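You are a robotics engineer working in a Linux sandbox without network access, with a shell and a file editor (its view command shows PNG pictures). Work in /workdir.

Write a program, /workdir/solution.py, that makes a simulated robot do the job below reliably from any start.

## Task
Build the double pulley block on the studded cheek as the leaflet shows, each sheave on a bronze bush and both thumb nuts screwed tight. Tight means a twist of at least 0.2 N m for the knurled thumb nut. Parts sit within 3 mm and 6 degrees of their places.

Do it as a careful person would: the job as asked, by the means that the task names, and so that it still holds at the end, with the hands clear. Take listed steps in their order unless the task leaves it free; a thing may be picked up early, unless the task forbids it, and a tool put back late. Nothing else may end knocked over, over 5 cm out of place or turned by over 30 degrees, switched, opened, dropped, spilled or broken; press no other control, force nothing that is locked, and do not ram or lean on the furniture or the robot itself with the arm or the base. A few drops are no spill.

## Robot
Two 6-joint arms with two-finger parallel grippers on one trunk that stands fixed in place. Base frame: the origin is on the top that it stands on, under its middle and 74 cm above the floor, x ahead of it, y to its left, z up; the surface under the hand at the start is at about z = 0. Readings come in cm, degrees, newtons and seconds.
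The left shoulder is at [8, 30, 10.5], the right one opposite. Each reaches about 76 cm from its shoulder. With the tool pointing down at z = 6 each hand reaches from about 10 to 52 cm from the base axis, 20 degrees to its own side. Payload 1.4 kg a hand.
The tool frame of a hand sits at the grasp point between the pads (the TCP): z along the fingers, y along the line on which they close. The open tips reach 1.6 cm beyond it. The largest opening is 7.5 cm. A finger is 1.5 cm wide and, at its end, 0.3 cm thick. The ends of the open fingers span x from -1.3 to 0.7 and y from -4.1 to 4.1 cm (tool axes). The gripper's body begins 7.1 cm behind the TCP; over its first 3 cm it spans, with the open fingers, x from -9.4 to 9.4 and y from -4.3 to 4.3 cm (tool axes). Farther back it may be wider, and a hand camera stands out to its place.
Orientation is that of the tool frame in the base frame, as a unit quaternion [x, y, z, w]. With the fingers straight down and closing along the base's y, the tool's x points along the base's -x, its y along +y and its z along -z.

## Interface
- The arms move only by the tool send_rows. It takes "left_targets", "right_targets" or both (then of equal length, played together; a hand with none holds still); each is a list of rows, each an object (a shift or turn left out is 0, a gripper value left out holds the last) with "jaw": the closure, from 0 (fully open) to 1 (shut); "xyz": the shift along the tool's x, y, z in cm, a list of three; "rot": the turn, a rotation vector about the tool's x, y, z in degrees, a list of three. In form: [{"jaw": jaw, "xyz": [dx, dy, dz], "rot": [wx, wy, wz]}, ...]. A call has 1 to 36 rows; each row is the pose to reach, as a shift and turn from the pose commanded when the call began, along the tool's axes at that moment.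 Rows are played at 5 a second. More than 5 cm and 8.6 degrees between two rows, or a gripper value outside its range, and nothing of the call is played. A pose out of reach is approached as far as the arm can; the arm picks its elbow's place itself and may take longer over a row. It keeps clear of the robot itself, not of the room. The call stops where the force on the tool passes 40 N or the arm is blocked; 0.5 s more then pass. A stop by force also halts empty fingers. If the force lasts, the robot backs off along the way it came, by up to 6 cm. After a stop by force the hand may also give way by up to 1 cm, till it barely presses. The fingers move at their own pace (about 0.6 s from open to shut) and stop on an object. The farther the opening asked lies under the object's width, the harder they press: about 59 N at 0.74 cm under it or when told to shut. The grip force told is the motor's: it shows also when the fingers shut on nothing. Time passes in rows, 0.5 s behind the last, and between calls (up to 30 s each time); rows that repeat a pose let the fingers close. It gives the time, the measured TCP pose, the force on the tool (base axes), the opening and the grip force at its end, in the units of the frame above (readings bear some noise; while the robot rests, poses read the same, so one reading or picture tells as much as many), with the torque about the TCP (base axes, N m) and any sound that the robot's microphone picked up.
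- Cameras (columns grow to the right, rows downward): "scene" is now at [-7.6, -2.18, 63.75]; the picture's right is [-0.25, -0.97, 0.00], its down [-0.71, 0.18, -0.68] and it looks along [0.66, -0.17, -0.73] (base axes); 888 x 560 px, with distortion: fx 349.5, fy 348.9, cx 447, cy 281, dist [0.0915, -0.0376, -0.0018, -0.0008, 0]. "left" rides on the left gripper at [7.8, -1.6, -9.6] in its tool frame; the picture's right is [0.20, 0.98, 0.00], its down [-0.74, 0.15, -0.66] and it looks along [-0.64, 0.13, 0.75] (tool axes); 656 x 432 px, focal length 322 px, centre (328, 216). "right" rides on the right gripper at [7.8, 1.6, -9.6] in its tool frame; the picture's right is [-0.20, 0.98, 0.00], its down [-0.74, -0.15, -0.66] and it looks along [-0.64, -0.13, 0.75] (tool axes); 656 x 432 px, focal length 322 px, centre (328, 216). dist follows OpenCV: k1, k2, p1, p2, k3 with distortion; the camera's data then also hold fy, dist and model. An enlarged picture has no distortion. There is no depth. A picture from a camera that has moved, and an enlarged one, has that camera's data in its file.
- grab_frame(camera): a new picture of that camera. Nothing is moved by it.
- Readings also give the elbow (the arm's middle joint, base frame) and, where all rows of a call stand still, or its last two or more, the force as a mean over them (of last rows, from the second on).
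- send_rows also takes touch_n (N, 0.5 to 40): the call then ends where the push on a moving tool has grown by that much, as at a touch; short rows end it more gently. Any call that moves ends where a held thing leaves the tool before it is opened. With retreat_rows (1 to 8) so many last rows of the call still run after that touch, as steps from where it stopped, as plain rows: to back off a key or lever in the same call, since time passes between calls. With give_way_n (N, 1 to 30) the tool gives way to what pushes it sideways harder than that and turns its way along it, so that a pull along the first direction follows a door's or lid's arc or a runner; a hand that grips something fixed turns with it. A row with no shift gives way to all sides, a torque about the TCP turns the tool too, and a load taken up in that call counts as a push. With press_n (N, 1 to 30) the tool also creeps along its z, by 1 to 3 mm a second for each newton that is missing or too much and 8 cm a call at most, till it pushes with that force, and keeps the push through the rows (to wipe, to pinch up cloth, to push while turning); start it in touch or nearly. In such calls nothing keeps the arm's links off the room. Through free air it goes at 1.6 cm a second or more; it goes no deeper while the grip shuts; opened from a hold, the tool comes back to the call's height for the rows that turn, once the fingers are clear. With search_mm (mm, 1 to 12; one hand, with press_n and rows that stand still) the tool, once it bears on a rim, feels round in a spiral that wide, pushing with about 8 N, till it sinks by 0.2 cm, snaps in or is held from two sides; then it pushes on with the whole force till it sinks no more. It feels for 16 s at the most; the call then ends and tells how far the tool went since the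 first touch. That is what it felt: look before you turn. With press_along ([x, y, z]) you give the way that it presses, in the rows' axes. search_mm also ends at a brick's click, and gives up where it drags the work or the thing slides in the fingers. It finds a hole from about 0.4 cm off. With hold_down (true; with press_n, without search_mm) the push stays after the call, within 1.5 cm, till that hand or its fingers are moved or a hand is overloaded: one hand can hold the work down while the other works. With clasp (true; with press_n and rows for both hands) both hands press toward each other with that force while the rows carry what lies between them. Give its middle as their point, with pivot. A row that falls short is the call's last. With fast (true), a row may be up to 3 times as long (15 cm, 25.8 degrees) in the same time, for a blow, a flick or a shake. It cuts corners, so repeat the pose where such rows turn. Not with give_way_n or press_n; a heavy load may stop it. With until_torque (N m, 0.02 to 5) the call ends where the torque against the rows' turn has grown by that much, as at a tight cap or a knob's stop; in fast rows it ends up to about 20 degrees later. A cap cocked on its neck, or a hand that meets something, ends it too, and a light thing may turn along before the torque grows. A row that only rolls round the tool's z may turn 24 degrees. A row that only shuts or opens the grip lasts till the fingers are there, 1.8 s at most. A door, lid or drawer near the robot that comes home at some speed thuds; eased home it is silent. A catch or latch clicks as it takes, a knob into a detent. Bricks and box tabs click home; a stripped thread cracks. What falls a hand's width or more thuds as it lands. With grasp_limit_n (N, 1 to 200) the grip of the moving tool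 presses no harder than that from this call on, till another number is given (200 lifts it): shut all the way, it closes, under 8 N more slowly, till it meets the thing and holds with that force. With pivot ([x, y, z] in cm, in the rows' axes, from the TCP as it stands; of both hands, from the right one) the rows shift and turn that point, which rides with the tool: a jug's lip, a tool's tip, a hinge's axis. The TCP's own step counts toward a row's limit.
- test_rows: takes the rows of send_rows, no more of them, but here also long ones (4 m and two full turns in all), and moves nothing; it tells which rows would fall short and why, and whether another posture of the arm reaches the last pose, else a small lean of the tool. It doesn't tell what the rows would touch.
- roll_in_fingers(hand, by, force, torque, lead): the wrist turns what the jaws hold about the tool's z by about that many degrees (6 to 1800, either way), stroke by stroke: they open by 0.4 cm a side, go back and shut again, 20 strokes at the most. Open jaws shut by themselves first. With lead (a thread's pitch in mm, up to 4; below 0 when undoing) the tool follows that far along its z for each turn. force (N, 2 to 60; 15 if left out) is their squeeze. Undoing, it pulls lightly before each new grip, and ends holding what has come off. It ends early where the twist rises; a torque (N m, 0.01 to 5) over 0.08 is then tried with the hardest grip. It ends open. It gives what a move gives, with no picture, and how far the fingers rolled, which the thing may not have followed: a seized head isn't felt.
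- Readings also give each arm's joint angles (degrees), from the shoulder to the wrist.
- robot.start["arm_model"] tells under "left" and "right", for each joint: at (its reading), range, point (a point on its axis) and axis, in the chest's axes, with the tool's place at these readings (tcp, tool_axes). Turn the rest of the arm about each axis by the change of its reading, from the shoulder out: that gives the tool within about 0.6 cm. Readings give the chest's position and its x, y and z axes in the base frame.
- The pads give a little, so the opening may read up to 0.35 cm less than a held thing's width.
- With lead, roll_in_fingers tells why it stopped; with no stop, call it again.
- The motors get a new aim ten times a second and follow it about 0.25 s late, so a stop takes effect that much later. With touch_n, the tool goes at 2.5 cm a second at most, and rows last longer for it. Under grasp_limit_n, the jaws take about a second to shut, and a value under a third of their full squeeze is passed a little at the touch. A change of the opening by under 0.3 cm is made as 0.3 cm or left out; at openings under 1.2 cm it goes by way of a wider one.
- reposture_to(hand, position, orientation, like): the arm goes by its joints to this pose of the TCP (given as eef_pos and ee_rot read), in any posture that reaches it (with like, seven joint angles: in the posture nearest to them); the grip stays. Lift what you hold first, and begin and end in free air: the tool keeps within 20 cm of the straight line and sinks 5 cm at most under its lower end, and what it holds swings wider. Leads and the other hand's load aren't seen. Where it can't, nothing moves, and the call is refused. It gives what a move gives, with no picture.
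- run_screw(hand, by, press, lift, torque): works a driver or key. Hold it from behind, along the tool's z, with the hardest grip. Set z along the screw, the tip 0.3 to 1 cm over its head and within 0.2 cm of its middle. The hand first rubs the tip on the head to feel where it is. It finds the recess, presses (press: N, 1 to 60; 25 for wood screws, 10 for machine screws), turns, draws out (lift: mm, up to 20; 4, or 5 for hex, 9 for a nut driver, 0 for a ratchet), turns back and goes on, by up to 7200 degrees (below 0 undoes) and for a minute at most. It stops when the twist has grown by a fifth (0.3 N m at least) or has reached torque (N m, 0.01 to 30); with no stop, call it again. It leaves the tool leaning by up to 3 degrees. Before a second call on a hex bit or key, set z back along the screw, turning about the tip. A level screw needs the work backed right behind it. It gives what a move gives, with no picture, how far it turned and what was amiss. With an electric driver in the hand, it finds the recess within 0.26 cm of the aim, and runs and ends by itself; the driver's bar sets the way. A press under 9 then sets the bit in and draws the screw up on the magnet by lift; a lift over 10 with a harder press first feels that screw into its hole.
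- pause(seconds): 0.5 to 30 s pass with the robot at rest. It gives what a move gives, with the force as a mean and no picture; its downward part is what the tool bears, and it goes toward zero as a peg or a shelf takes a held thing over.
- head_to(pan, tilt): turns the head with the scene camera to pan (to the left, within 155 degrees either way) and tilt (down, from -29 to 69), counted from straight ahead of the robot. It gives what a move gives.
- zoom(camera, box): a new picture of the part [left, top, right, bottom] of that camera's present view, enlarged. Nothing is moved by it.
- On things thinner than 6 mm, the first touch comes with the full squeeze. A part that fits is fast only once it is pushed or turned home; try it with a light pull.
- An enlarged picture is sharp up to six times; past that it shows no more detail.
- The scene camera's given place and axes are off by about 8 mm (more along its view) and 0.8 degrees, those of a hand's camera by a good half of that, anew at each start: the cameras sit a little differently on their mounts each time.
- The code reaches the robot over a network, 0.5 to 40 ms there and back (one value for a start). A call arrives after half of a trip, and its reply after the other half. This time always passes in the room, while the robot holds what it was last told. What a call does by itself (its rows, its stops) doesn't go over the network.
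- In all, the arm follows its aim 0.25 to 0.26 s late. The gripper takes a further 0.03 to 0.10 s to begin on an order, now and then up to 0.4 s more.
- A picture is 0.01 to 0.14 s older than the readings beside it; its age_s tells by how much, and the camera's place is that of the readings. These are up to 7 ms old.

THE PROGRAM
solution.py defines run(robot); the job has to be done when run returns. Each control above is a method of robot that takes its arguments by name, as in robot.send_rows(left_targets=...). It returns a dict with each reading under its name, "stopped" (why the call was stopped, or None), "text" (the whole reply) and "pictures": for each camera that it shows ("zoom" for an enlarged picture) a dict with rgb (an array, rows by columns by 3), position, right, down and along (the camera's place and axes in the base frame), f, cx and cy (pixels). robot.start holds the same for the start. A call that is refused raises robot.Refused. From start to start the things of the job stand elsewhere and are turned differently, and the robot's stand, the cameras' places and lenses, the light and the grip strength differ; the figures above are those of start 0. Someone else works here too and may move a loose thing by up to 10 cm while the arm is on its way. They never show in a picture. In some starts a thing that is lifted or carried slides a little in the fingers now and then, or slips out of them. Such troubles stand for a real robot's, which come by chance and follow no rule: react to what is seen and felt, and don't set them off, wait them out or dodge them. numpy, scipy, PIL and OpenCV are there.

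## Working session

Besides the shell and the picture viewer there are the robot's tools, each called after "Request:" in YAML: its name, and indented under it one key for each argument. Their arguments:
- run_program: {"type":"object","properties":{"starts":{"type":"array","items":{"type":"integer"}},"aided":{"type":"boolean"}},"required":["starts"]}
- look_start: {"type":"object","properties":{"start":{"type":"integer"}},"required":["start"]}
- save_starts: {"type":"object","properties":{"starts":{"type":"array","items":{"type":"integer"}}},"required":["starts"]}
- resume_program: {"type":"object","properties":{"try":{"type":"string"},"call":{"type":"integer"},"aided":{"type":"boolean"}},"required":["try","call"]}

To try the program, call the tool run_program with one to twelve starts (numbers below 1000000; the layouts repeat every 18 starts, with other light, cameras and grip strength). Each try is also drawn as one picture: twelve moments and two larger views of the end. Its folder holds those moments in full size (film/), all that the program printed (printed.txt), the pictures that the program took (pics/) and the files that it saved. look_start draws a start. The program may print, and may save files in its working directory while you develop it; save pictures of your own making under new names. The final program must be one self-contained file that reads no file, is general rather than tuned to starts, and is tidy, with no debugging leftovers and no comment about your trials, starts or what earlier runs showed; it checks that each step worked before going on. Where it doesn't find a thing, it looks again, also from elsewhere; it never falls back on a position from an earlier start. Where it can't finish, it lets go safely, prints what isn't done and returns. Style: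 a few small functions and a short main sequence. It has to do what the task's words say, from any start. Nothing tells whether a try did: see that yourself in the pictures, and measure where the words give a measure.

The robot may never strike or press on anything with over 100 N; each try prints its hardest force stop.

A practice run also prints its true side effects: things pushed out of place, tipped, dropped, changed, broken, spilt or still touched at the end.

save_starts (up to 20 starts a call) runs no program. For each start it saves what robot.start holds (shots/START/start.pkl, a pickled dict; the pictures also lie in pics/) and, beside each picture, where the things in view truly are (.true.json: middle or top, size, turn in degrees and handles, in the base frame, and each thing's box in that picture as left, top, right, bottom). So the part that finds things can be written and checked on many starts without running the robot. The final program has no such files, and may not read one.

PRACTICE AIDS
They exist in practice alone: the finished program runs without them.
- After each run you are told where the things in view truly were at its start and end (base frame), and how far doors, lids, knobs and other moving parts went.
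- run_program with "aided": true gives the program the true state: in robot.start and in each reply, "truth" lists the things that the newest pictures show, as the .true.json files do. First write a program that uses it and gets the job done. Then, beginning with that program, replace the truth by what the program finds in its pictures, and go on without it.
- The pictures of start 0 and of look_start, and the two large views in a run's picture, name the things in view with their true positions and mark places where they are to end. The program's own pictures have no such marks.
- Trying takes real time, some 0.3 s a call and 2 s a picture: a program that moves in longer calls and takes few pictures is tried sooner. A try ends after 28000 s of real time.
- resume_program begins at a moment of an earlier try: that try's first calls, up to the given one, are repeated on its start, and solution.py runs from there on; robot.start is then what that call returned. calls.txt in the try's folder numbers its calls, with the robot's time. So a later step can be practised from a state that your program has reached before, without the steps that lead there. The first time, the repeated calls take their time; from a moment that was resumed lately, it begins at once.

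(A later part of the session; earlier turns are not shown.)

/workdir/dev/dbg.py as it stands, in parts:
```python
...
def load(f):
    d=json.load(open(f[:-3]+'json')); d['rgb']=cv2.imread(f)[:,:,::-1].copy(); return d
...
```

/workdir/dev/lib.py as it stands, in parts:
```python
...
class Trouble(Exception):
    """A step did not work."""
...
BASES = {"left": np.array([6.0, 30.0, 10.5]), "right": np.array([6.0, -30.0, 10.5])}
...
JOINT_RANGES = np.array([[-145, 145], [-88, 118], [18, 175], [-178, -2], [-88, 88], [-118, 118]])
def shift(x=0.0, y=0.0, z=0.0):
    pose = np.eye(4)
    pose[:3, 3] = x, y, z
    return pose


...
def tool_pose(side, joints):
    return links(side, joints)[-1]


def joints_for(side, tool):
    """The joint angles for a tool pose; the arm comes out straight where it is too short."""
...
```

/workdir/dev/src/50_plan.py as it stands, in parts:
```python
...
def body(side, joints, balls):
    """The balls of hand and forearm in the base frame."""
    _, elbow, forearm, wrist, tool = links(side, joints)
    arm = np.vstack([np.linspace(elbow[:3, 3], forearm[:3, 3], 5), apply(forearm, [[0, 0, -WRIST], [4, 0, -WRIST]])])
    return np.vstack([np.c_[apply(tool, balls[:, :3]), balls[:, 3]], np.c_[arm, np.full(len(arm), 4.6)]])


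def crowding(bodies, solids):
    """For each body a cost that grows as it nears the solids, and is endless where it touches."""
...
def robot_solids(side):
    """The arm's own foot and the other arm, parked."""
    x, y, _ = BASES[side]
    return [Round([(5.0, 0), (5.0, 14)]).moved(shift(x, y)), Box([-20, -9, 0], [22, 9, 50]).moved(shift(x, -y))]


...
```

```bash
cd /workdir; cat dev/src/50_plan.py dev/src/70_job.py
```

```text
# ---------------------------------------------------------------- planning

PARKED = np.array([0.0, -35.0, 130.0, -15.0, 0.0, 0.0])
PAD = np.array([-0.1, 0.0, 1.05])
DOWN = turn("y", 180)


@functools.lru_cache(maxsize=None)
def hand_balls(side, opening):
    """Balls (x, y, z, radius) that cover the hand and a margin round it, in the tool frame."""
    balls = []
    for z in (1.6, 1.2, 0.7, 0.1, -0.6, -1.4, -2.2, -3.1, -4.0, -4.8, -5.6):
        back, thick = (np.interp(z, Finger.HEIGHTS, sizes) for sizes in (Finger.BACKS, Finger.THICKS))
        for x, y in itertools.product(np.linspace(back, Finger.FRONT, int(3 + 0.5 * (1.6 - z))), (0, thick)):
            balls += [(x, sign * (opening / 2 + y), z, 0.08 + 0.06 * (1.6 - z)) for sign in (-1, 1)]
    balls += [(x, y, -7.6, 1.8) for x in np.linspace(-9, -0.5, 5) for y in np.linspace(-3.3, 3.3, 4)]
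    balls += [(-4.4, 0, z, 3.6) for z in (-11, -14, -17)]
    balls += list(np.linspace((0, 0, -12.5, 1.2), (7.8, 1.6 if side == "right" else -1.6, -9.6, 1.7), 5))
    return np.array(balls)


def load_balls(kind, held):
    """Balls that cover a held part and a margin round it, in the tool frame."""
    points = np.vstack([apply(held @ solid.pose, line[::3]) for solid in SHAPES[kind] for line in solid.lines([99, 0, 0])])
    return np.c_[points, np.full(len(points), 0.5)]


def body(side, joints, balls):
    """The balls of hand and forearm in the base frame."""
    _, elbow, forearm, wrist, tool = links(side, joints)
    arm = np.vstack([np.linspace(elbow[:3, 3], forearm[:3, 3], 5), apply(forearm, [[0, 0, -WRIST], [4, 0, -WRIST]])])
    return np.vstack([np.c_[apply(tool, balls[:, :3]), balls[:, 3]], np.c_[arm, np.full(len(arm), 4.6)]])


def crowding(bodies, solids):
    """For each body a cost that grows as it nears the solids, and is endless where it touches."""
    bodies = np.asarray(bodies)
    cost = np.where((bodies[..., 2] > bodies[..., 3]).all(1), 0.0, np.inf)
    for solid in solids:
        points, reach = apply(inv(solid.pose), bodies[..., :3]), bodies[..., 3:] + 1.5
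        near = ((points > solid.low - reach) & (points < solid.high + reach)).all(-1)
        gaps = np.full(near.shape, 1.5)
        gaps[near] = solid.gap(points[near]) - bodies[near, 3]
        cost += np.where(gaps.min(1) > 0, (1.5 - gaps.min(1)) ** 2, np.inf)
    return cost


def robot_solids(side):
    """The arm's own foot and the other arm, parked."""
    x, y, _ = BASES[side]
    return [Round([(5.0, 0), (5.0, 14)]).moved(shift(x, y)), Box([-20, -9, 0], [22, 9, 50]).moved(shift(x, -y))]


def rate(side, options, balls, solids):
    """The cost of each option, a list of tool poses that the arm has to take."""
    joints = np.array([[joints_for(side, pose) for pose in poses] for poses in options])
    slacks = np.array([min(map(slack, postures)) for postures in joints])
    costs = np.where(slacks > 0, 0.02 * np.maximum(10 - slacks, 0) ** 2 + 0.002 * abs(joints[:, 0, 5]), np.inf)
    usable = np.isfinite(costs)
    for postures in np.swapaxes(joints[usable], 0, 1) if usable.any() else ():
        costs[usable] += crowding([body(side, posture, balls) for posture in postures], solids + robot_solids(side))
    return costs


def grasp_for(thing, yaw, lean):
    """A tool pose in the thing's frame that puts the pads on its middle, as far as what it lies on allows."""
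    raised = thing.pose[2, 3] > 1.2 or tilt_of(thing.pose) > 20
    corner = (1.6 - PAD[2]) * np.cos(np.radians(lean)) + 0.6 * abs(np.sin(np.radians(lean)))
    height = 4.8 if thing.kind == "cheek" else max(height_of(thing.kind) / 2, 0 if raised else corner + 0.2)
    return shift(z=height) @ turn("z", yaw) @ turn("y", -lean) @ DOWN @ shift(*-PAD)


def hover_for(thing, grasp):
    """The grasp drawn back along the fingers until they are above all low things."""
    rise = max(thing.pose[2, 3] + height_of(thing.kind), 2.6) + 1.5 - apply(grasp, [0, 0, 1.6])[2]
    return grasp @ shift(z=-rise / max(-grasp[2, 2], 0.5))


def approach_opening(kind):
    return min(gripped_width(kind) + 1.3, 7.1)


def pick_options(thing, solids):
    """The ways to pick the thing up as (cost, side, grasp in the thing's frame), the best first."""
    yaws = (0, 180) if thing.kind in PLATES[1:] else range(0, 360, 10)
    ways = [(grasp_for(thing, yaw, lean), lean) for yaw in yaws
            for lean in (0, 6, 12, 18, 24, 30, 35, 40, 44, 47, -10, -20, -30, -40)]
    ways = [(local, lean) for local, lean in ways if abs((thing.pose @ local)[2, 1]) < 0.15]
    paths = [[pose, shift(z=1) @ pose, hover_for(thing, pose)] for pose in (thing.pose @ local for local, _ in ways)]
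    options = []
    for side, base in BASES.items():
        costs = rate(side, paths, hand_balls(side, approach_opening(thing.kind)), solids)
        costs += 0.03 * norm(thing.pose[:2, 3] - base[:2])
        options += [(cost + 0.1 * abs(lean), side, local) for cost, (local, lean) in zip(costs, ways) if cost < np.inf]
    return sorted(options, key=lambda option: option[0])


def resting_height(held):
    """How far above its seat a held part is let go, so that the fingertips stay clear."""
    return max(0.25 - apply(inv(held), [[-0.6, 0, 1.6], [0.6, 0, 1.6]])[:, 2].min(), 0.1)


def viewing_pose(side, kind, over):
    """The tool pose from which the camera sees the block past the held part."""
    return shift(z=0.4) @ over @ shift(y=(4 if side == "left" else -4) if kind in PLATES else 0)


def seat_option(side, kind, held, seat, solids):
    """The best turn of the seat about its axis for putting the held part on it, or None."""
    yaws = (0, 180) if kind in PLATES else range(0, 360, 10)
    paths = []
    for yaw in yaws:
        low = seat @ turn("z", yaw) @ inv(held)
        over = shift(z=(2.0 if kind == "cheek" else STUD_TOP + 0.5) - seat[2, 3]) @ low
        paths.append([shift(z=resting_height(held)) @ low, over, viewing_pose(side, kind, over)])
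    costs = rate(side, paths, hand_balls(side, round(gripped_width(kind) + 0.8, 1)), solids)
    if kind == "hook plate":
        hooks = [np.c_[apply(seat @ turn("z", yaw), circle(2.3, 0) + [10.8, 0, 0]), np.full(52, 0.7)] for yaw in yaws]
        costs += crowding(hooks, solids)
    return yaws[costs.argmin()] if costs.min() < np.inf else None


def route(side, start, goal, balls, solids):
    """Tool poses a row apart along a free way between two postures, as low as possible."""
    def via(joints, height, drawn_in):
        pose = tool_pose(side, joints)
        outward = pose[:2, 3] - BASES[side][:2]
        pose = shift(*(-outward * drawn_in / norm(outward)), max(height - pose[2, 3], 0)) @ pose
        return np.clip(joints_for(side, pose), JOINT_RANGES[:, 0] + 1, JOINT_RANGES[:, 1] - 1)

    top = max(tool_pose(side, start)[2, 3], tool_pose(side, goal)[2, 3])
    solids, best = solids + robot_solids(side), (np.inf, None)
    for rise, first, last in itertools.product((0, 3, 7, 12), (0, 8), (0, 8)):
        corners = [start, via(start, top + rise, first), via(goal, top + rise, last), goal]
        postures = [start]
        for a, b in zip(corners, corners[1:]):
            travel = norm(tool_pose(side, a)[:3, 3] - tool_pose(side, b)[:3, 3])
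            spin = abs(b - a)[[0, 5]].sum() + abs((b - a)[1:4].sum()) + abs(b - a)[4]
            postures += list(np.linspace(a, b, int(max(travel / 2.5, spin / 7, abs(b - a)[:3].max() / 4)) + 2)[1:])
        cost = crowding([body(side, posture, balls) for posture in postures[2:]], solids).max()
        best = min(best, (cost + 0.1 * rise + 0.05 * (first + last), postures), key=lambda way: way[0])
        if best[0] < 0.1 * rise + 0.5:
            break
    if best[0] == np.inf:
        raise Trouble("there is no free way for the arm")
    return [tool_pose(side, posture) for posture in best[1][1:]]


def work_spot(block, solids):
    """The pose for the cheek where both arms reach it and there is room round it; its own if that will do."""
    spots = [block.pose] + [shift(x, y) @ turn("z", yaw) for x in np.arange(16, 33, 1.5)
                            for y in np.arange(-12, 13, 1.5) for yaw in range(0, 180, 15)]
    rim = np.array([[x, y, 0.9] for x, y in ((-5, 0), (-2.5, 1), (0, 1.3), (2.5, 1), (5, 0), (2.5, -1), (0, -1.3), (-2.5, -1))])
    points = np.array([apply(spot, rim) for spot in spots])
    studs = points[:, [0, 4]]
    reach = np.max([norm(studs[..., :2] - base[:2], axis=2).max(1) for base in BASES.values()], axis=0)
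    costs = 0.3 * np.maximum(reach - 39, 0) ** 2 + 0.3 * np.maximum(18 - norm(studs, axis=2).min(1), 0) ** 2
    for solid in solids:
        wanted = 14 if solid.high[2] > 8 else 6
        costs += np.maximum(wanted - solid.gap(apply(inv(solid.pose), points)).min(1), 0) ** 2
    costs[0] -= 2
    return spots[costs.argmin()]
# ---------------------------------------------------------------- handling the parts

class Bench:
    """The robot's hands and what is known of the things before it."""

    def __init__(self, robot):
        self.robot, self.things = robot, [Thing("pole", np.eye(4))]
        self.hands = {side: Hand(robot, side) for side in BASES}

    def all(self, kind):
        return [thing for thing in self.things if thing.kind == kind]

    @property
    def block(self):
        return self.all("cheek")[0]

    def solids(self, *but):
        return [solid for thing in self.things if thing not in but for solid in thing.solids]


def travel(bench, hand, goal, opening=None):
    """Takes the hand to the goal by a free way, with the other arm out of it."""
    for other in bench.hands.values():
        parked = tool_pose(other.side, PARKED)
        if other is not hand and apart(other.pose, parked) > 3:
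            drive(bench, other, parked)
    drive(bench, hand, goal, opening)


def drive(bench, hand, goal, opening=None):
    balls = hand_balls(hand.side, round(max(hand.opening, opening or 0), 1))
    if hand.load:
        balls = np.vstack([balls, load_balls(hand.load.kind, hand.held)])
    way = route(hand.side, hand.joints, joints_for(hand.side, goal), balls, bench.solids(hand.load))
    stopped = hand.follow(way, opening)["stopped"]
    if stopped or norm(difference(hand.pose, goal)[:3]) > 3:
        raise Trouble(f"the {hand.side} arm did not get there ({stopped})")
    hand.settle(goal, 0.4)


def middle_of(thing):
    return apply(thing.pose, [0, 0, height_of(thing.kind) / 2])


def spread_for(kind, shifted, tilted):
    return [shifted] * 3 + [tilted, tilted, tilted if kind in PLATES else 0]


def sight(bench, hand, thing, reach=0.0):
    """Measures the thing's pose with the hand's camera; it may lie within reach of where it was."""
    view = hand.look(middle_of(thing), 2.4 * thing.shape[0].high[0] + 2 * reach + 2)
    blockers = hand.solids + bench.solids(thing, hand.load)
    yaws = (-8, -4, 0, 4, 8) if thing.kind in PLATES else (0,)
    guesses = [nudged(thing.pose, [0, 0, 0, 0, 0, yaw]) for yaw in yaws]
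    guesses = search(view, thing.shape, guesses, reach, 3, blockers) if reach else [thing.pose]
    fits = [fit(view, thing.shape, guess, spread_for(thing.kind, 0.2, 2), blockers) for guess in guesses]
    pose, quality = max(fits, key=lambda result: result[1])
    if quality < 0.5:
        raise Trouble(f"the {thing.kind} is not where it was")
    if tilt_of(thing.pose) < 8:
        pose = hand.learn(id(thing), pose, min(LEVELS, key=lambda level: abs(level - thing.pose[2, 3])))
    drift = pose[:2, 3] - thing.pose[:2, 3]
    thing.pose = pose
    return drift


def check_hold(bench, hand):
    """Measures how the load sits in the fingers."""
    kind = hand.load.kind
    if not -0.6 < hand.opening - gripped_width(kind) < 0.3:
        raise Trouble(f"the {kind} is not in the fingers")
    pose = hand.pose @ hand.held
    view = hand.look(apply(pose, [0, 0, height_of(kind) / 2]), 2.4 * SHAPES[kind][0].high[0] + 2)
    pose, quality = fit(view, SHAPES[kind], hand.pose @ hand.held, spread_for(kind, 0.2, 3), hand.solids[:2])
    if quality < 0.45:
        raise Trouble(f"the {kind} has shifted in the fingers")
    hand.held = inv(hand.pose) @ pose


def choose_grasp(bench, thing, seat):
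    """The hand and the grasp that serve both for picking the thing up and for putting it on its seat."""
    solids = bench.solids(thing)
    for _, side, local in pick_options(thing, solids)[:25]:
        if seat_option(side, thing.kind, inv(local), seat, solids) is not None:
            return bench.hands[side], local
    raise Trouble(f"there is no way to grip the {thing.kind}")


def pick(bench, thing, seat):
    """Picks the thing up in a way that suits the seat, and gives the hand that holds it."""
    for _ in range(3):
        hand, local = choose_grasp(bench, thing, seat)
        travel(bench, hand, hover_for(thing, thing.pose @ local), approach_opening(thing.kind))
        drift = sight(bench, hand, thing, 2.5)
        for other in bench.things:
            if other is not thing and other.kind not in ("pole", "cheek"):
                other.pose = shift(*drift) @ other.pose
        if norm(drift) < 0.7:
            break
    hand.settle(hover_for(thing, thing.pose @ local), 0.15)
    sight(bench, hand, thing)
    grasp = thing.pose @ local
    hand.move(shift(z=0.3) @ grasp, 1.0)
    hand.settle(grasp, 0.08)
    if thing.kind == "washer" and thing.pose[2, 3] < 1.2 and tilt_of(thing.pose) < 20:
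        hand.move(shift(z=-0.45) @ grasp)
    before = hand.pose
    hand.set_opening(0)
    hand.load, hand.held = thing, inv(before) @ thing.pose
    hand.held[1, 3] = 0
    hand.move(shift(z=1.4) @ grasp, 0.7)
    hand.settle(hover_for(thing, grasp), 0.3)
    check_hold(bench, hand)
    return hand


def let_go(hand, rise):
    """Opens the fingers a little and lifts them straight up."""
    hand.set_opening(gripped_width(hand.load.kind) + 0.8)
    hand.load.pose, hand.load = hand.pose @ hand.held, None
    hand.move(shift(z=rise) @ hand.pose, 1.5)


def thread_on(bench, hand, seat, entry):
    """Lowers the load over the tip of its stud, axle or bush, which stands entry cm above the seat."""
    def aim(height):
        return bench.block.pose @ shift(z=height) @ seat @ inv(hand.held)

    for _ in range(4):
        hand.settle(viewing_pose(hand.side, hand.load.kind, aim(entry + 0.4)), 0.15)
        check_hold(bench, hand)
        sight(bench, hand, bench.block)
        hand.move(aim(entry + 0.5), 1.0)
        hand.settle(aim(entry + 0.3), 0.05)
        depth = min(0.7, entry)
        for _ in range(2):
            hand.move(aim(entry - depth), 0.4)
            if difference(aim(entry), hand.pose)[2] < -0.35:
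                return aim
        hand.settle(aim(entry + 0.7), 0.2)
    raise Trouble(f"the {hand.load.kind} does not go on")


def put_on(bench, hand, seat, entry):
    """Carries the load to the block, lowers it to its seat there and checks that it lies on it."""
    thing, block = hand.load, bench.block
    yaw = seat_option(hand.side, thing.kind, hand.held, block.pose @ seat, bench.solids(thing))
    if yaw is None:
        raise Trouble(f"there is no way to put the {thing.kind} on")
    seat = seat @ turn("z", yaw)
    over = block.pose @ shift(z=STUD_TOP + 0.5 - seat[2, 3]) @ seat @ inv(hand.held)
    travel(bench, hand, viewing_pose(hand.side, thing.kind, over))
    sight(bench, hand, block, 2.5)
    hand.settle(viewing_pose(hand.side, thing.kind, block.pose @ shift(z=STUD_TOP + 0.5 - seat[2, 3]) @ seat @ inv(hand.held)), 0.2)
    aim = thread_on(bench, hand, seat, entry)
    rest = aim(resting_height(hand.held))
    hand.move(rest, 0.8)
    hand.settle(rest, 0.15)
    let_go(hand, STUD_TOP + 1.2 - apply(hand.pose, [0, 0, 1.6])[2])
    bench.things.remove(thing)
    block.shape += moved(thing.shape, seat)
    sight(bench, hand, block)


def move_cheek(bench):
    """Brings the cheek to a free place that both arms reach."""
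    spot = work_spot(bench.block, bench.solids(bench.block))
    if spot is bench.block.pose:
        return
    hand = pick(bench, bench.block, spot)
    yaw = seat_option(hand.side, "cheek", hand.held, spot, bench.solids(bench.block))
    travel(bench, hand, shift(z=3) @ spot @ turn("z", yaw) @ inv(hand.held))
    check_hold(bench, hand)
    down = spot @ turn("z", yaw) @ inv(hand.held)
    hand.settle(shift(z=0.5) @ down, 0.2)
    hand.move(shift(z=-0.4) @ down, 0.4)
    let_go(hand, 4.5)
    sight(bench, hand, bench.block, 1.0)
```

```bash
cd /workdir; cat dev/dbg.py dev/harness.py dev/build.py dev/tl.py; cat solution.py
```

```text
import sys; sys.path.insert(0,'/workdir/dev')
import numpy as np, cv2, pickle, json, time
from lib import *
from mont import mont
np.set_printoptions(precision=2, suppress=True, linewidth=170)
NAMES={'studded cheek':'cheek','hook plate':'hook plate','top cheek':'top cheek','bronze bush':'bush','rope sheave':'sheave','steel spacer':'spacer','thick washer':'washer','knurled thumb nut':'nut','pulley leaflet':'leaflet'}
def true_pose(t):
    T=shift(t['centre'][0],t['centre'][1],t['foot_top_z'][0])@turn('z',t['yaw'])
    if 'hook' in t['name']: T=T@shift(-3.37)
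    return T
def true_things(s):
    from lay import layout
    return [(NAMES[t['name']],true_pose(t),t) for t in layout(s%18)]
def overlay(view,solids,blockers=(),k=1,crop=True,text=None,im=None,col=(0,255,0)):
    if im is None: im=cv2.resize(view.rgb[:,:,::-1],None,fx=k,fy=k,interpolation=cv2.INTER_CUBIC)
    P,_=outline(solids,view.eye,blockers); P=P[view.shows(P)]
    uv=(view.pixels(P)+.5)*k-.5
    for u in uv: cv2.circle(im,tuple(np.rint(u*16).astype(int).tolist()),13,col,-1,cv2.LINE_AA,4)
    if crop and len(uv):
        lo=np.maximum(uv.min(0)-25,0).astype(int); hi=(uv.max(0)+25).astype(int); im=im[lo[1]:hi[1],lo[0]:hi[0]].copy()
    if text: cv2.putText(im,text,(3,14),cv2.FONT_HERSHEY_SIMPLEX,.45,(0,0,0),3); cv2.putText(im,text,(3,14),cv2.FONT_HERSHEY_SIMPLEX,.45,(255,255,255),1)
    return im
def load(f):
    d=json.load(open(f[:-3]+'json')); d['rgb']=cv2.imread(f)[:,:,::-1].copy(); return d
def tile(ims,cols,w=300,h=None,out='/tmp/m.png'):
    h=h or w; o=[]
    for i in ims:
        k=min(w/i.shape[1],h/i.shape[0]); c=np.zeros((h,w,3),np.uint8); j=cv2.resize(i,None,fx=k,fy=k,interpolation=cv2.INTER_AREA if k<1 else cv2.INTER_CUBIC)[:h,:w]; c[:j.shape[0],:j.shape[1]]=j; o.append(c)
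    mont(o,cols,out)
def fake_things(s,noise=0.):
    TH=true_things(s); rng=np.random.default_rng(s); out=[]
    if s%18==8 and sum(k=='washer' for k,_,_ in TH)==1:
        W=[t for k,t,_ in TH if k=='washer'][0]; L=[t for k,t,_ in TH if k=='leaflet'][0]
        TH.append(('washer',shift(*(L[:3,0]*4.6))@shift(0,0,-1.4)@W,{'tilt':44,'centre':[0,0,1.6]}))
    L=[t for k,t,_ in TH if k=='leaflet'][0]; W=sorted([t for k,t,_ in TH if k=='washer'],key=lambda t:-t[2,3])
    d=W[1][:3,3]-W[0][:3,3]; u=L[:3,0]*np.sign(d@L[:3,0]); S=shift(*(W[0][:3,3]+3*u)[:2])@turn('z',np.degrees(np.arctan2(u[1],u[0])))
    for k,T,t in TH:
        if k=='leaflet': T=T@shift(0,-9.65)
        if k=='washer' and t['tilt']>20: T=shift(T[0,3],T[1,3],1.6)@turn('z',yaw_of(S))@turn('y',-44)@shift(z=-.125)
        elif k=='washer': T[2,3]=2.2 if T[2,3]>2 else .8
        elif k in PLATES[1:]: T[2,3]=1.8
        else: T[2,3]=0
        out.append(Thing(k,T))
        if k=='hook plate': out.append(Thing('rack',shift(z=-1.8)@T))
    out.append(Thing('stand',S))
    e=rng.normal(0,noise,2)
    for t in out: t.pose=shift(*e)@t.pose
    return out+[Thing('pole',np.eye(4))]
STEPS=[('bush',0,.8),('sheave',0,.8),('spacer',1,.8),('spacer',-1,.8),('hook plate',0,2.6),('bush',0,3.4),('sheave',0,3.4),('spacer',1,3.4),('spacer',-1,3.4),('top cheek',0,5.2),('washer',1,6),('washer',-1,6),('nut',1,7),('nut',-1,7)]
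"""dev harness: logs to log.txt, saves overlays, checkpoints"""
import os; os.environ['OMP_NUM_THREADS']='1'; os.environ['OPENBLAS_NUM_THREADS']='1'
import sys; sys.path.insert(0,'/workdir/dev')
import lib, dbg, re, traceback, inspect
from dbg import *
cv2.setNumThreads(1)
class S: n=0; t=0.; t0=time.time(); truth={}; k=0; last=None
LOG=open('log.txt','w',buffering=1) if 'runs' in os.getcwd() else sys.stdout
def log(*a): print('[%d %.0f]'%(S.n,S.t),*a,file=LOG)
class Rob:
    def __init__(s,r): s.r=r; s.start=r.start; s.Refused=r.Refused
    def __getattr__(s,name):
        f=getattr(s.r,name)
        def call(**k):
            r=f(**k); S.n+=1; S.t=r.get('time',S.t); S.last=r
            if r.get('stopped'): log('STOPPED',name,r['stopped'])
            return r
        return call
def caller(n=2): return sys._getframe(n).f_code.co_name
def patch():
    fit0=lib.fit
    def fit(view,shape,pose,spread,blockers=(),**k):
        F,q=fit0(view,shape,pose,spread,blockers,**k); best=getattr(view,'best',-1)
        if not hasattr(view,'best'): S.k+=1; view.k=S.k
        if q>best and 'runs' in os.getcwd():
            view.best=q
            try: cv2.imwrite('d%04d.jpg'%S.n,overlay(view,moved(shape,F),blockers,crop=False,text='%d q%.2f'%(S.n,q)),[1,85])
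            except Exception as e: pass
            S.q=q
        return F,q
    lib.fit=fit
    sight0=lib.sight
    def sight(bench,hand,thing,*a,**k):
        P=thing.pose
        try: return sight0(bench,hand,thing,*a,**k)
        finally:
            tr=[t for t in S.last.get('truth',[]) if NAMES.get(t['name'])==thing.kind]
            tr=min((true_pose(t) for t in tr),key=lambda T:apart(T,thing.pose),default=None)
            log(' see',hand.side[0],thing.kind,'q%.2f'%S.q,difference(P,thing.pose),'z%.2f tilt%.1f'%(thing.pose[2,3],tilt_of(thing.pose)),'' if tr is None else 'true%s'%(tr[:2,3]-thing.pose[:2,3]))
    lib.sight=sight
    hold0=lib.check_hold
    def check_hold(bench,hand,*a,**k):
        P=hand.held
        try: return hold0(bench,hand,*a,**k)
        finally: log(' hold','q%.2f'%S.q,difference(P,hand.held),'op',hand.opening)
    lib.check_hold=check_hold
    f0=lib.Hand.follow
    def follow(self,poses,*a,**k):
        r=f0(self,poses,*a,**k)
        log('   mv',self.side[0],len(poses),self.pose[:3,3],'miss',difference(poses[-1],self.pose),'F',r[self.side+'_ft_force'],'Mz',r[self.side+'_moment'][2],'op',self.opening,caller(2) if caller(2) not in('move','set_opening') else caller(3))
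        return r
    lib.Hand.follow=follow
def checkpoint(bench,tag):
    r=bench.robot; bench.robot=None
    for h in bench.hands.values(): h.robot=None
    pickle.dump((bench,S.n),open('cp_%s.pkl'%tag,'wb')); bench.robot=r
    for h in bench.hands.values(): h.robot=r
    log('CHECKPOINT',tag,'real %.0f cpu %.0f'%(time.time()-S.t0,time.process_time()),[h.offsets for h in bench.hands.values()])
def restore(f,robot):
    bench,S.n=pickle.load(open(f,'rb')); bench.robot=robot
    for h in bench.hands.values(): h.robot=robot
    return bench
def start_no(): return int(re.search(r'start(\d+)',os.getcwd()).group(1))
import glob,sys
parts=sorted(glob.glob('/workdir/dev/src/*.py'))
text='\n\n\n'.join(open(f).read().strip('\n') for f in parts)+'\n'
open('/workdir/dev/lib.py','w').write(text)
if 'final' in sys.argv: open('/workdir/solution.py','w').write(text)
print(len(text.splitlines()),'lines')
import sys; sys.path.insert(0,'/workdir/dev')
from dbg import *
ims=[]
for f in sys.argv[4:]:
    im=cv2.imread(f); k=im.shape[1]/int(sys.argv[2]); t=f.split('/')[-1][:-4]
    cv2.putText(im,t,(3,im.shape[0]-6),0,.4*k,(0,0,0),max(1,int(3*k))); cv2.putText(im,t,(3,im.shape[0]-6),0,.4*k,(0,255,255),max(1,int(k))); ims.append(im)
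tile(ims,int(sys.argv[1]),int(sys.argv[2]),int(sys.argv[3]))
import sys; sys.path.insert(0,'/workdir/dev')
from harness import *
def run(robot):
    patch(); robot=Rob(robot); B=lib.Bench(robot); B.things=fake_things(start_no(),.6)
    lib.move_cheek(B); checkpoint(B,'cheek')
    for side,h in B.hands.items():
        c=B.block.pose[:3,3]; d=c-BASES[side]; sw=np.degrees(np.arctan2(d[1],d[0])); h.visit+=1
        for roll,lean,dx,dy,z in ((0,0,0,0,11),(0,0,0,-6,11),(0,0,0,6,11),(0,0,0,-6,11),(70,0,2,0,11),(0,0,2,0,11),(-70,0,2,0,11),(0,0,2,0,11),(0,20,3,0,12),(0,0,5,0,11),(0,0,-3,0,11),(-60,20,2,3,12),(60,20,2,-3,12)):
            T=shift(c[0],c[1],z)@turn('z',sw+roll)@turn('y',-lean)@DOWN@shift(dx,dy)
            if slack(joints_for(side,T))<1: log('skip'); continue
            try:
                lib.travel(B,h,T,7); lib.sight(B,h,B.block,1.5); log(h.offsets)
            except Trouble as e: log(e)
    checkpoint(B,'dance')
```

View /workdir/start0/pics/000_scene.png

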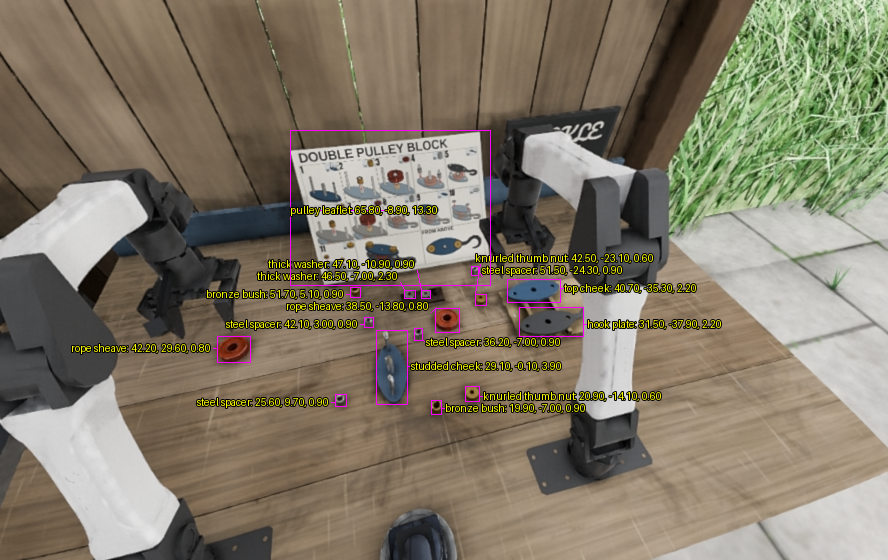

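```bash
cd /workdir; ls shots/0 shots/0/pics; cat dev/lay.py; python3 -c "
import json;d=json.load(open('shots/7/pics/000_scene.true.json'));print(json.dumps(d)[:3000])"; ls runs/012_start0 | head -20; cat dev/exp.py | head -80
```

```text
shots/0:
pics
start.pkl

shots/0/pics:
000_left.json
000_left.png
000_left.true.json
000_right.json
000_right.png
000_right.true.json
000_scene.json
000_scene.png
000_scene.true.json
import json,pickle,numpy as np
def layout(s):
    t={}
    for c in ('scene','left','right'):
        for x in json.load(open(f'/workdir/shots/{s}/pics/000_{c}.true.json'))['things']:
            t[(x['name'],tuple(x['centre']))]=x
    return [x for k,x in sorted(t.items())]
if __name__=='__main__':
  for s in range(18):
    L=layout(s); out=[]
    ch=[x for x in L if x['name']=='studded cheek'][0]
    lf=[x for x in L if 'leaflet' in x['name']][0]
    a=np.radians(lf['yaw']); u=np.array([np.cos(a),np.sin(a)]); n=np.array([-u[1],u[0]])
    for x in L:
        c=np.array(x['centre'][:2]); dl=np.hypot(*(c-[6,30])); dr=np.hypot(*(c-[6,-30]))
        if 'leaflet' in x['name']: continue
        e=c-lf['centre'][:2]; lu,ln=e@u,e@n
        dleaf=np.hypot(max(abs(lu)-21,0),max(abs(ln)-9.6,0))
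        near=min(np.hypot(*(c-y['centre'][:2])) for y in L if y is not x and 'leaflet' not in y['name'])
        fl=[]
        if min(dl,dr)>47 or min(dl,dr)<16 or x is ch: fl.append(f'L{dl:.0f}R{dr:.0f}')
        if dleaf<9: fl.append(f'leaf{dleaf:.0f}')
        if near<5.5 and 'washer' not in x['name']: fl.append(f'near{near:.1f}')
        if np.hypot(*c)<14: fl.append(f'pole{np.hypot(*c):.0f}')
        if 'washer' in x['name']: fl.append(f"z{x['centre'][2]}t{x['tilt']}")
        if fl: out.append(('BASE' if x is ch else x['name'].split()[-1][:4])+':'+','.join(fl))
    print(s,' '.join(out))
{"time_s": 0.0, "things": [{"name": "studded cheek", "centre": [44.6, -39.0, 3.9], "size": [12.8, 5.9, 7.7], "yaw": -63.0, "tilt": 0, "foot_top_z": [0.0, 7.7], "box": [590, 172, 654, 234]}, {"name": "hook plate", "centre": [56.2, -32.8, 2.2], "size": [19.7, 5.9, 0.8], "yaw": -45.0, "tilt": 0, "foot_top_z": [1.8, 2.6], "box": [538, 142, 599, 200]}, {"name": "top cheek", "centre": [60.8, -24.5, 2.2], "size": [12.8, 5.9, 0.8], "yaw": -45.0, "tilt": 0, "foot_top_z": [1.8, 2.6], "box": [499, 136, 542, 176]}, {"name": "bronze bush", "centre": [60.9, -15.3, 0.9], "size": [1.8, 1.7, 1.8], "yaw": -79.0, "tilt": 0, "foot_top_z": [0.0, 1.8], "box": [470, 160, 479, 173]}, {"name": "rope sheave", "centre": [37.1, -9.4, 0.8], "size": [5.3, 5.3, 1.6], "yaw": -88.0, "tilt": 0, "foot_top_z": [0.0, 1.7], "box": [448, 249, 479, 279]}, {"name": "steel spacer", "centre": [38.0, 9.0, 0.9], "size": [1.6, 1.6, 1.8], "yaw": 34.0, "tilt": 0, "foot_top_z": [0.0, 1.8], "box": [347, 265, 359, 279]}, {"name": "steel spacer", "centre": [27.3, -10.2, 0.9], "size": [1.6, 1.6, 1.8], "yaw": 90.0, "tilt": 0, "foot_top_z": [0.0, 1.8], "box": [473, 306, 484, 320]}, {"name": "bronze bush", "centre": [35.0, -16.3, 0.9],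 "size": [1.8, 1.7, 1.8], "yaw": -28.0, "tilt": 0, "foot_top_z": [0.0, 1.8], "box": [500, 262, 512, 276]}, {"name": "rope sheave", "centre": [26.1, -1.2, 0.8], "size": [5.3, 5.3, 1.6], "yaw": -29.0, "tilt": 0, "foot_top_z": [0.0, 1.7], "box": [403, 310, 438, 345]}, {"name": "steel spacer", "centre": [17.1, 15.0, 0.9], "size": [1.6, 1.6, 1.8], "yaw": -155.0, "tilt": 0, "foot_top_z": [0.0, 1.8], "box": [304, 390, 319, 406]}, {"name": "steel spacer", "centre": [21.7, 15.5, 0.9], "size": [1.6, 1.6, 1.8], "yaw": -42.0, "tilt": 0, "foot_top_z": [0.0, 1.8], "box": [302, 359, 316, 374]}, {"name": "thick washer", "centre": [44.9, -0.4, 2.3], "size": [2.3, 2.3, 0.2], "yaw": -45.0, "tilt": 0, "foot_top_z": [2.2, 2.5], "box": [399, 223, 412, 235]}, {"name": "thick washer", "centre": [48.5, -3.3, 1.6], "size": [2.3, 2.3, 0.2], "yaw": -39.0, "tilt": 43, "foot_top_z": [0.5, 2.7], "box": [415, 209, 425, 222]}, {"name": "knurled thumb nut", "centre": [23.3, -21.3, 0.6], "size": [2.6, 2.6, 1.2], "yaw": 93.0, "tilt": 0, "foot_top_z": [0.0, 1.2], "box": [544, 319, 563, 337]}, {"name": "knurled thumb nut", "centre": [44.4, -14.3, 0.6], "size": [2.6, 2.6, 1.2], "yaw": -137.0, "tilt": 0, "foot_top_z": [0.0, 1.2], "box": [477, 222, 492, 237]}, {"name": "pulley leaflet", "centre": [56.7, 15.0, 13.3], "size": [42.0, 19.3, 26.5], "yaw": -44.0, "tilt": 0, "foot_top_z": [0.0, 26.5], "box": [127, -7, 428, 299]}]}
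calls.txt
cp_0.pkl
cp_1.pkl
cp_2.pkl
cp_3.pkl
cp_4.pkl
cp_5.pkl
cp_6.pkl
cp_7.pkl
cp_8.pkl
cp_cheek.pkl
d0000.jpg
d0003.jpg
d0005.jpg
d0011.jpg
d0014.jpg
d0016.jpg
d0017.jpg
d0026.jpg
d0029.jpg
from dbg import *
N=[0]
def save(im,tag):
    N[0]+=1; cv2.imwrite('d%03d_%s.jpg'%(N[0],tag.replace(' ','')),im,[1,88])
def down(yaw=0,lean=0): return turn('z',yaw)@turn('y',180-lean)
def size(k): return {'cheek':17,'hook plate':14,'top cheek':14,'sheave':8}.get(k,4.5)
def rnd(k): return k not in('cheek','hook plate','top cheek')
def sight(h,k,T,reach=0,shape=None,block=(),learn=True):
    shape=shape or SHAPES[k]; v=h.look(apply(T,[0,0,3 if k=='cheek' else .8]),size(k)+2*reach)
    B=moved(fingers(h.opening),h.pose)+list(block)
    g=search(v,shape,[T],reach,2) if reach else [T]
    F,q=max((fit(v,shape,x,[.2,.2,.2,2,2,0 if rnd(k) else 2],B) for x in g),key=lambda r:r[1])
    save(overlay(v,moved(shape,F),B,text='%.2f'%q),k)
    if q>.5 and learn: F=h.learn(k,F,T[2,3])
    print('see',k,'q%.2f'%q,difference(T,F),'off',h.offsets)
    return shift(F[0,3],F[1,3],T[2,3])@turn('z',yaw_of(F)),F
def inhand(h,k,G,block=()):
    v=h.look(apply(h.pose@G,[0,0,.8]),size(k)); B=moved(fingers(h.opening),h.pose)+list(block)
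    F,q=fit(v,SHAPES[k],h.pose@G,[.2,.2,.2,3,3,0 if rnd(k) else 3],B)
    save(overlay(v,moved(SHAPES[k],F)+B[:2],B[2:],text='%.2f'%q,crop=False),'held')
    print('held',k,'q%.2f'%q,difference(G,inv(h.pose)@F))
    return inv(h.pose)@F
def truth(r,k,near=None):
    c=[t for t in r.get('truth',[]) if NAMES.get(t['name'])==k]
    if near is not None: c.sort(key=lambda t:norm(np.array(t['centre'][:2])-near))
    return c[0] if c else None
def st(h,r,tag=''):
    print(tag,'t%.1f'%r['time'],h.pose[:3,3],'F',r[h.side+'_ft_force'],'M',r[h.side+'_moment'],'op',h.opening,r[h.side+'_grasp_force'],r['stopped'] or '')
def pick(h,k,T,yaw,width,tip=.35):
    G=shift(*T[:3,3])@shift(z=1.6+tip)@down(yaw)
    h.move(shift(z=11-h.pose[2,3])@h.pose); h.move(shift(z=9-G[2,3])@G,3,opening=width+1.5)
    T,_=sight(h,k,T,2)
    G=shift(*T[:3,3])@shift(z=1.6+tip)@down(yaw)
    h.move(shift(z=2.6)@G); T,F=sight(h,k,T)
    G=shift(*F[:3,3])@shift(z=1.6+tip)@down(yaw)
    h.settle(shift(z=2.6)@G); h.move(G,1); h.settle(G,.1)
    print('at grasp',difference(G,h.pose))
    r=h.set_opening(0); st(h,r,'shut'); rel=inv(h.pose)@F
    r=h.move(shift(z=3)@G); st(h,r,'lift')
    return inhand(h,k,rel)
```

```bash
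cd /workdir; cat dev/t4.py; export OMP_NUM_THREADS=1; time python3 dev/t4.py 7 17 2>&1 | tail -40
```

```text
from dbg import *
for s in map(int,sys.argv[1:]):
    t0=time.time(); things=fake_things(s); B=[t for t in things if t.kind=='cheek'][0]; out=[]
    others=lambda *x:[so for t in things if t not in x for so in t.solids]
    spot=work_spot(B,others(B))
    if spot is not B.pose:
        o=pick_options(B,others(B)); out.append('MOVE(%.0f,%.0f,%.0f)%s'%(*spot[:2,3],yaw_of(spot),o[0][1][0] if o else 'FAIL')); B.pose=spot
    for k,x,z in STEPS:
        t=min((t for t in things if t.kind==k),key=lambda t:apart(t.pose,B.pose)); seat=shift(x*STUD_X,0,z)
        o=pick_options(t,others(t)); res='NOPICK(%.0f,%.0f)'%tuple(t.pose[:2,3]) if not o else 'NOSEAT'; yaw=0
        for n,(c,side,G) in enumerate(o[:12]):
            y=seat_option(side,k,inv(G),B.pose@seat,others(t))
            if y is not None:
                yaw=y; lean=180-tilt_of(G); res='%s%.0f/%.1f'%(side[0],lean,c)+('#%d'%n if n else '')
                hv=joints_for(side,hover_for(t,t.pose@G)); ov=viewing_pose(side,k,shift(z=STUD_TOP+.5-z)@B.pose@seat@turn('z',y)@G)
                hb=hand_balls(side,approach_opening(k))
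                try: route(side,PARKED,hv,hb,others())
                except Trouble: res+='NOWAY1'
                try: route(side,hv,joints_for(side,ov),np.vstack([hand_balls(side,gripped_width(k)),load_balls(k,inv(G))]),others(t))
                except Trouble: res+='NOWAY2'
                break
        out.append(k[:2]+':'+res); things.remove(t); B.shape+=moved(SHAPES[k],seat@turn('z',yaw))
    print(s,' '.join(out),'%.0fs'%(time.time()-t0),flush=True)
7 MOVE(18,3,90)r bu:r0/1.0 sh:r0/1.1 sp:l0/0.6 sp:l0/0.6 ho:r6/4.3 bu:r24/4.1 sh:r0/1.1 sp:r0/0.9 sp:l0/1.2 to:r30/5.8 wa:r0/2.6 wa:r24/8.1 nu:r0/0.6 nu:r0/1.2 20s
17 MOVE(18,8,150)r bu:l0/1.0 sh:l0/1.0 sp:l0/0.7 sp:l0/1.0 ho:r0/3.1 bu:r0/0.9 sh:r0/1.0 sp:r0/4.0NOWAY2 sp:l0/0.7 to:r24/5.0 wa:l0/2.1 wa:r0/3.0 nu:l0/1.2 nu:r0/0.5 25s
real	0m45.533s
user	0m44.998s
sys	0m0.504s
```

```bash
cd /workdir; python3 - <<'E'
import re
p='dev/src/50_plan.py'; s=open(p).read()
a=s.index('def route('); b=s.index('def work_spot')
s=s[:a]+'''def detours(side, start, goal):
    """Pairs of postures to pass between two others, with a cost: low and short ones first, then any."""
    def via(joints, height, drawn_in):
        pose = tool_pose(side, joints)
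        outward = pose[:2, 3] - BASES[side][:2]
        return joints_for(side, shift(*(-outward * drawn_in / norm(outward)), max(height - pose[2, 3], 0)) @ pose)

    top, random = max(tool_pose(side, start)[2, 3], tool_pose(side, goal)[2, 3]), np.random.default_rng(0)
    for rise, first, last in itertools.product((0, 3, 7, 12), (0, 8), (0, 8)):
        yield 0.1 * rise + 0.05 * (first + last), via(start, top + rise, first), via(goal, top + rise, last)
    for _ in range(200):
        yield 3, *(via(end, top + random.uniform(0, 12), random.uniform(-4, 10)) + random.normal(0, [10, 0, 0, 6, 0, 25])
                   for end in (start, goal))


def route(side, start, goal, balls, solids):
    """Tool poses a row apart along a free way between two postures."""
    solids, best = solids + robot_solids(side), (np.inf, None)
    for extra, *vias in detours(side, start, goal):
        if best[0] < extra + 0.5:
            break
        corners, postures = [start, *np.clip(vias, JOINT_RANGES[:, 0] + 1, JOINT_RANGES[:, 1] - 1), goal], [start]
        for a, b in zip(corners, corners[1:]):
            length = norm(tool_pose(side, a)[:3, 3] - tool_pose(side, b)[:3, 3])
            spin = abs(b - a)[[0, 4, 5]].sum() + abs((b - a)[1:4].sum())
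            postures += list(np.linspace(a, b, int(max(length / 2.5, spin / 7, abs(b - a)[:3].max() / 4)) + 2)[1:])
        cost = crowding([body(side, posture, balls) for posture in postures[2:]], solids).max()
        best = min(best, (cost + extra, postures), key=lambda way: way[0])
    if best[0] == np.inf:
        raise Trouble("there is no free way for the arm")
    return [tool_pose(side, posture) for posture in best[1][1:]]


'''+s[b:]
open(p,'w').write(s)
E
python3 dev/build.py; export OMP_NUM_THREADS=1; time python3 dev/t4.py 17 2>&1 | tail -40
```

```text
886 lines
17 MOVE(18,8,150)r bu:l0/1.0 sh:l0/1.0 sp:l0/0.7 sp:l0/1.0 ho:r0/3.1 bu:r0/0.9 sh:r0/1.0 sp:r0/4.0 sp:l0/0.7 to:r24/5.0 wa:l0/2.1 wa:r0/3.0 nu:l0/1.2 nu:r0/0.5 31s
real	0m32.120s
user	0m31.677s
sys	0m0.441s
```

```bash
cd /workdir; for r in 010 011; do echo == $r; cut -c1-190 runs/${r}_start0/printed.txt | tail -48; done
```

```text
== 010
see nut q0.72 [-0.25 -0.1  -0.01  0.   -0.02 -0.  ] off [ 0.   -0.07 -0.08  0.47  0.16 -0.  ]
see nut q0.62 [ 0.05  0.01 -0.02  0.03 -0.05 -0.15] off [-0.   -0.08 -0.09  0.53  0.17 -0.15]
at grasp [ 0.03 -0.05  0.    0.07 -0.15  0.03]
shut t11.2 [ 20.66 -14.3    1.78] F [-1.2, 0.0, 0.0] M [-0.01, -0.02, 0.03] op 2.3 58.9 
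lift t12.1 [ 20.71 -14.25   4.51] F [3.4, 4.2, -1.4] M [-0.04, -0.06, 0.1] op 2.3 59.4 
held nut q0.71 [-0.12 -0.06 -0.04 -0.61  0.84  0.  ]
see cheek q0.78 [-0.12 -0.25  0.04 -0.19  0.27 -1.64] off [-0.    0.26 -0.38  0.37  0.13 -0.16]
see cheek q0.74 [ 0.18 -0.02  0.03 -0.05  0.31  0.03] off [-0.    0.35 -0.47  0.28  0.04  0.13]
held nut q0.70 [ 0.02  0.01 -0.02 -0.27  0.   -0.  ]
down t23.9 [34.14 -0.59  9.34] F [3.1, 3.8, 2.8] M [-0.08, 0.01, 0.04] op 2.3 59.5 
[ 52.47  28.71  75.7  -15.02  -0.03  94.05]
turn0 t29.4 [34.   -0.75  8.61] F [-0.5, -1.6, 0.0] M [0.01, 0.06, 0.06] op 2.3 59.4 
{'name': 'knurled thumb nut', 'centre': [33.9, -0.9, 7.5], 'size': [2.6, 2.6, 1.2], 'yaw': -165.0, 'tilt': 0, 'foot_top_z': [6.9, 8.1]} {'name': 'studded cheek', 'centre': [29.6, 0.9, 3.9], 
see cheek q0.40 [-0.15 -0.01 -0.08  0.67  1.91 -3.99] off [-0.    0.35 -0.47  0.28  0.04  0.13]
turn1 t46.8 [33.85 -1.07  8.65] F [7.1, 5.1, 2.5] M [-0.06, 0.18, 0.07] op 2.52 16.6 
see cheek q0.43 [ 0.1  -0.18  0.17  1.46  1.98 -3.51] off [-0.    0.35 -0.47  0.28  0.04  0.13]
turn2 t64.0 [33.79 -1.36  8.87] F [-0.2, 0.1, -0.2] M [0.07, 0.08, 0.08] op 2.38 15.9 
see cheek q0.43 [ 0.2  -0.26  0.32 -1.83 -1.13 -3.83] off [-0.    0.35 -0.47  0.28  0.04  0.13]
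turn3 t82.0 [33.76 -1.95  9.23] F [-2.0, -1.9, 0.9] M [-0.07, -0.09, 0.08] op 2.48 16.9 
{'name': 'knurled thumb nut', 'centre': [33.7, -2.2, 7.3], 'size': [2.6, 2.6, 1.2], 'yaw': -48.0, 'tilt': 0, 'foot_top_z': [6.7, 7.9]} {'name': 'studded cheek', 'centre': [29.7, 0.4, 3.9], '
see cheek q0.36 [-0.25  0.22  0.46  5.25  5.   -4.88] off [-0.    0.35 -0.47  0.28  0.04  0.13]
turn4 t98.0 [33.72 -2.34  8.59] F [3.6, 3.3, 2.5] M [0.01, 0.0, 0.09] op 2.38 17.3 
see cheek q0.29 [ 0.61  0.4   0.54  0.6  -3.44 -2.61] off [-0.    0.35 -0.47  0.28  0.04  0.13]
turn5 t118.3 [33.35 -1.92  9.5 ] F [3.7, 2.7, 3.6] M [-0.04, -0.08, 0.05] op 0.0 0.1 
see cheek q0.27 [-0.99  0.23 -0.32  0.22  1.12  3.37] off [-0.    0.35 -0.47  0.28  0.04  0.13]
Traceback (most recent call last):
  File "solution.py", line 22, in run
    r=h.follow([over(F,z-.125*k*8/360,100-8*k) for k in range(1,26)],until_torque=.3); st(h,r,'turn%d'%i); z-=.125*200/360
  File "/workdir/dev/lib.py", line 457, in follow
    reply = self.note(self.robot.send_rows(**{self.side + "_targets": rows}, **options))
                      ~~~~~~~~~~~~~~~~~~~~^^^^^^^^^^^^^^^^^^^^^^^^^^^^^^^^^^^^^^^^^^^^^
Refused: row 1 steps farther than a row can; nothing moved
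== 011
see cheek q0.75 [ 0.13  0.03  0.    0.   -0.05 -1.49] off [ 0.    0.17  0.08 -0.24 -0.29  0.01]
see cheek q0.73 [-0.09  0.06 -0.03 -0.    0.02  0.01] off [-0.    0.13  0.09 -0.19 -0.22 -0.05]
before t11.5 [29.14  0.04  5.89] F [2.9, 2.2, 1.1] M [-0.01, 0.02, 0.0] op 3.49 0.1 
shut t12.7 [29.1   0.02  5.98] F [0.3, -1.4, 0.2] M [0.09, 0.02, 0.03] op 1.12 59.0 
lift t15.2 [29.26 -0.04  8.17] F [-3.3, -3.1, -5.0] M [0.01, -0.01, 0.01] op 1.12 58.9 
held cheek q0.75 [-0.08  0.04  0.02 -0.03  0.23 -0.  ]
{'name': 'studded cheek', 'centre': [16.9, 2.0, 3.9], 'size': [12.8, 5.9, 7.7], 'yaw': -112.0, 'tilt': 0, 'foot_top_z': [0.0, 7.7]} 17.548426389694214
```

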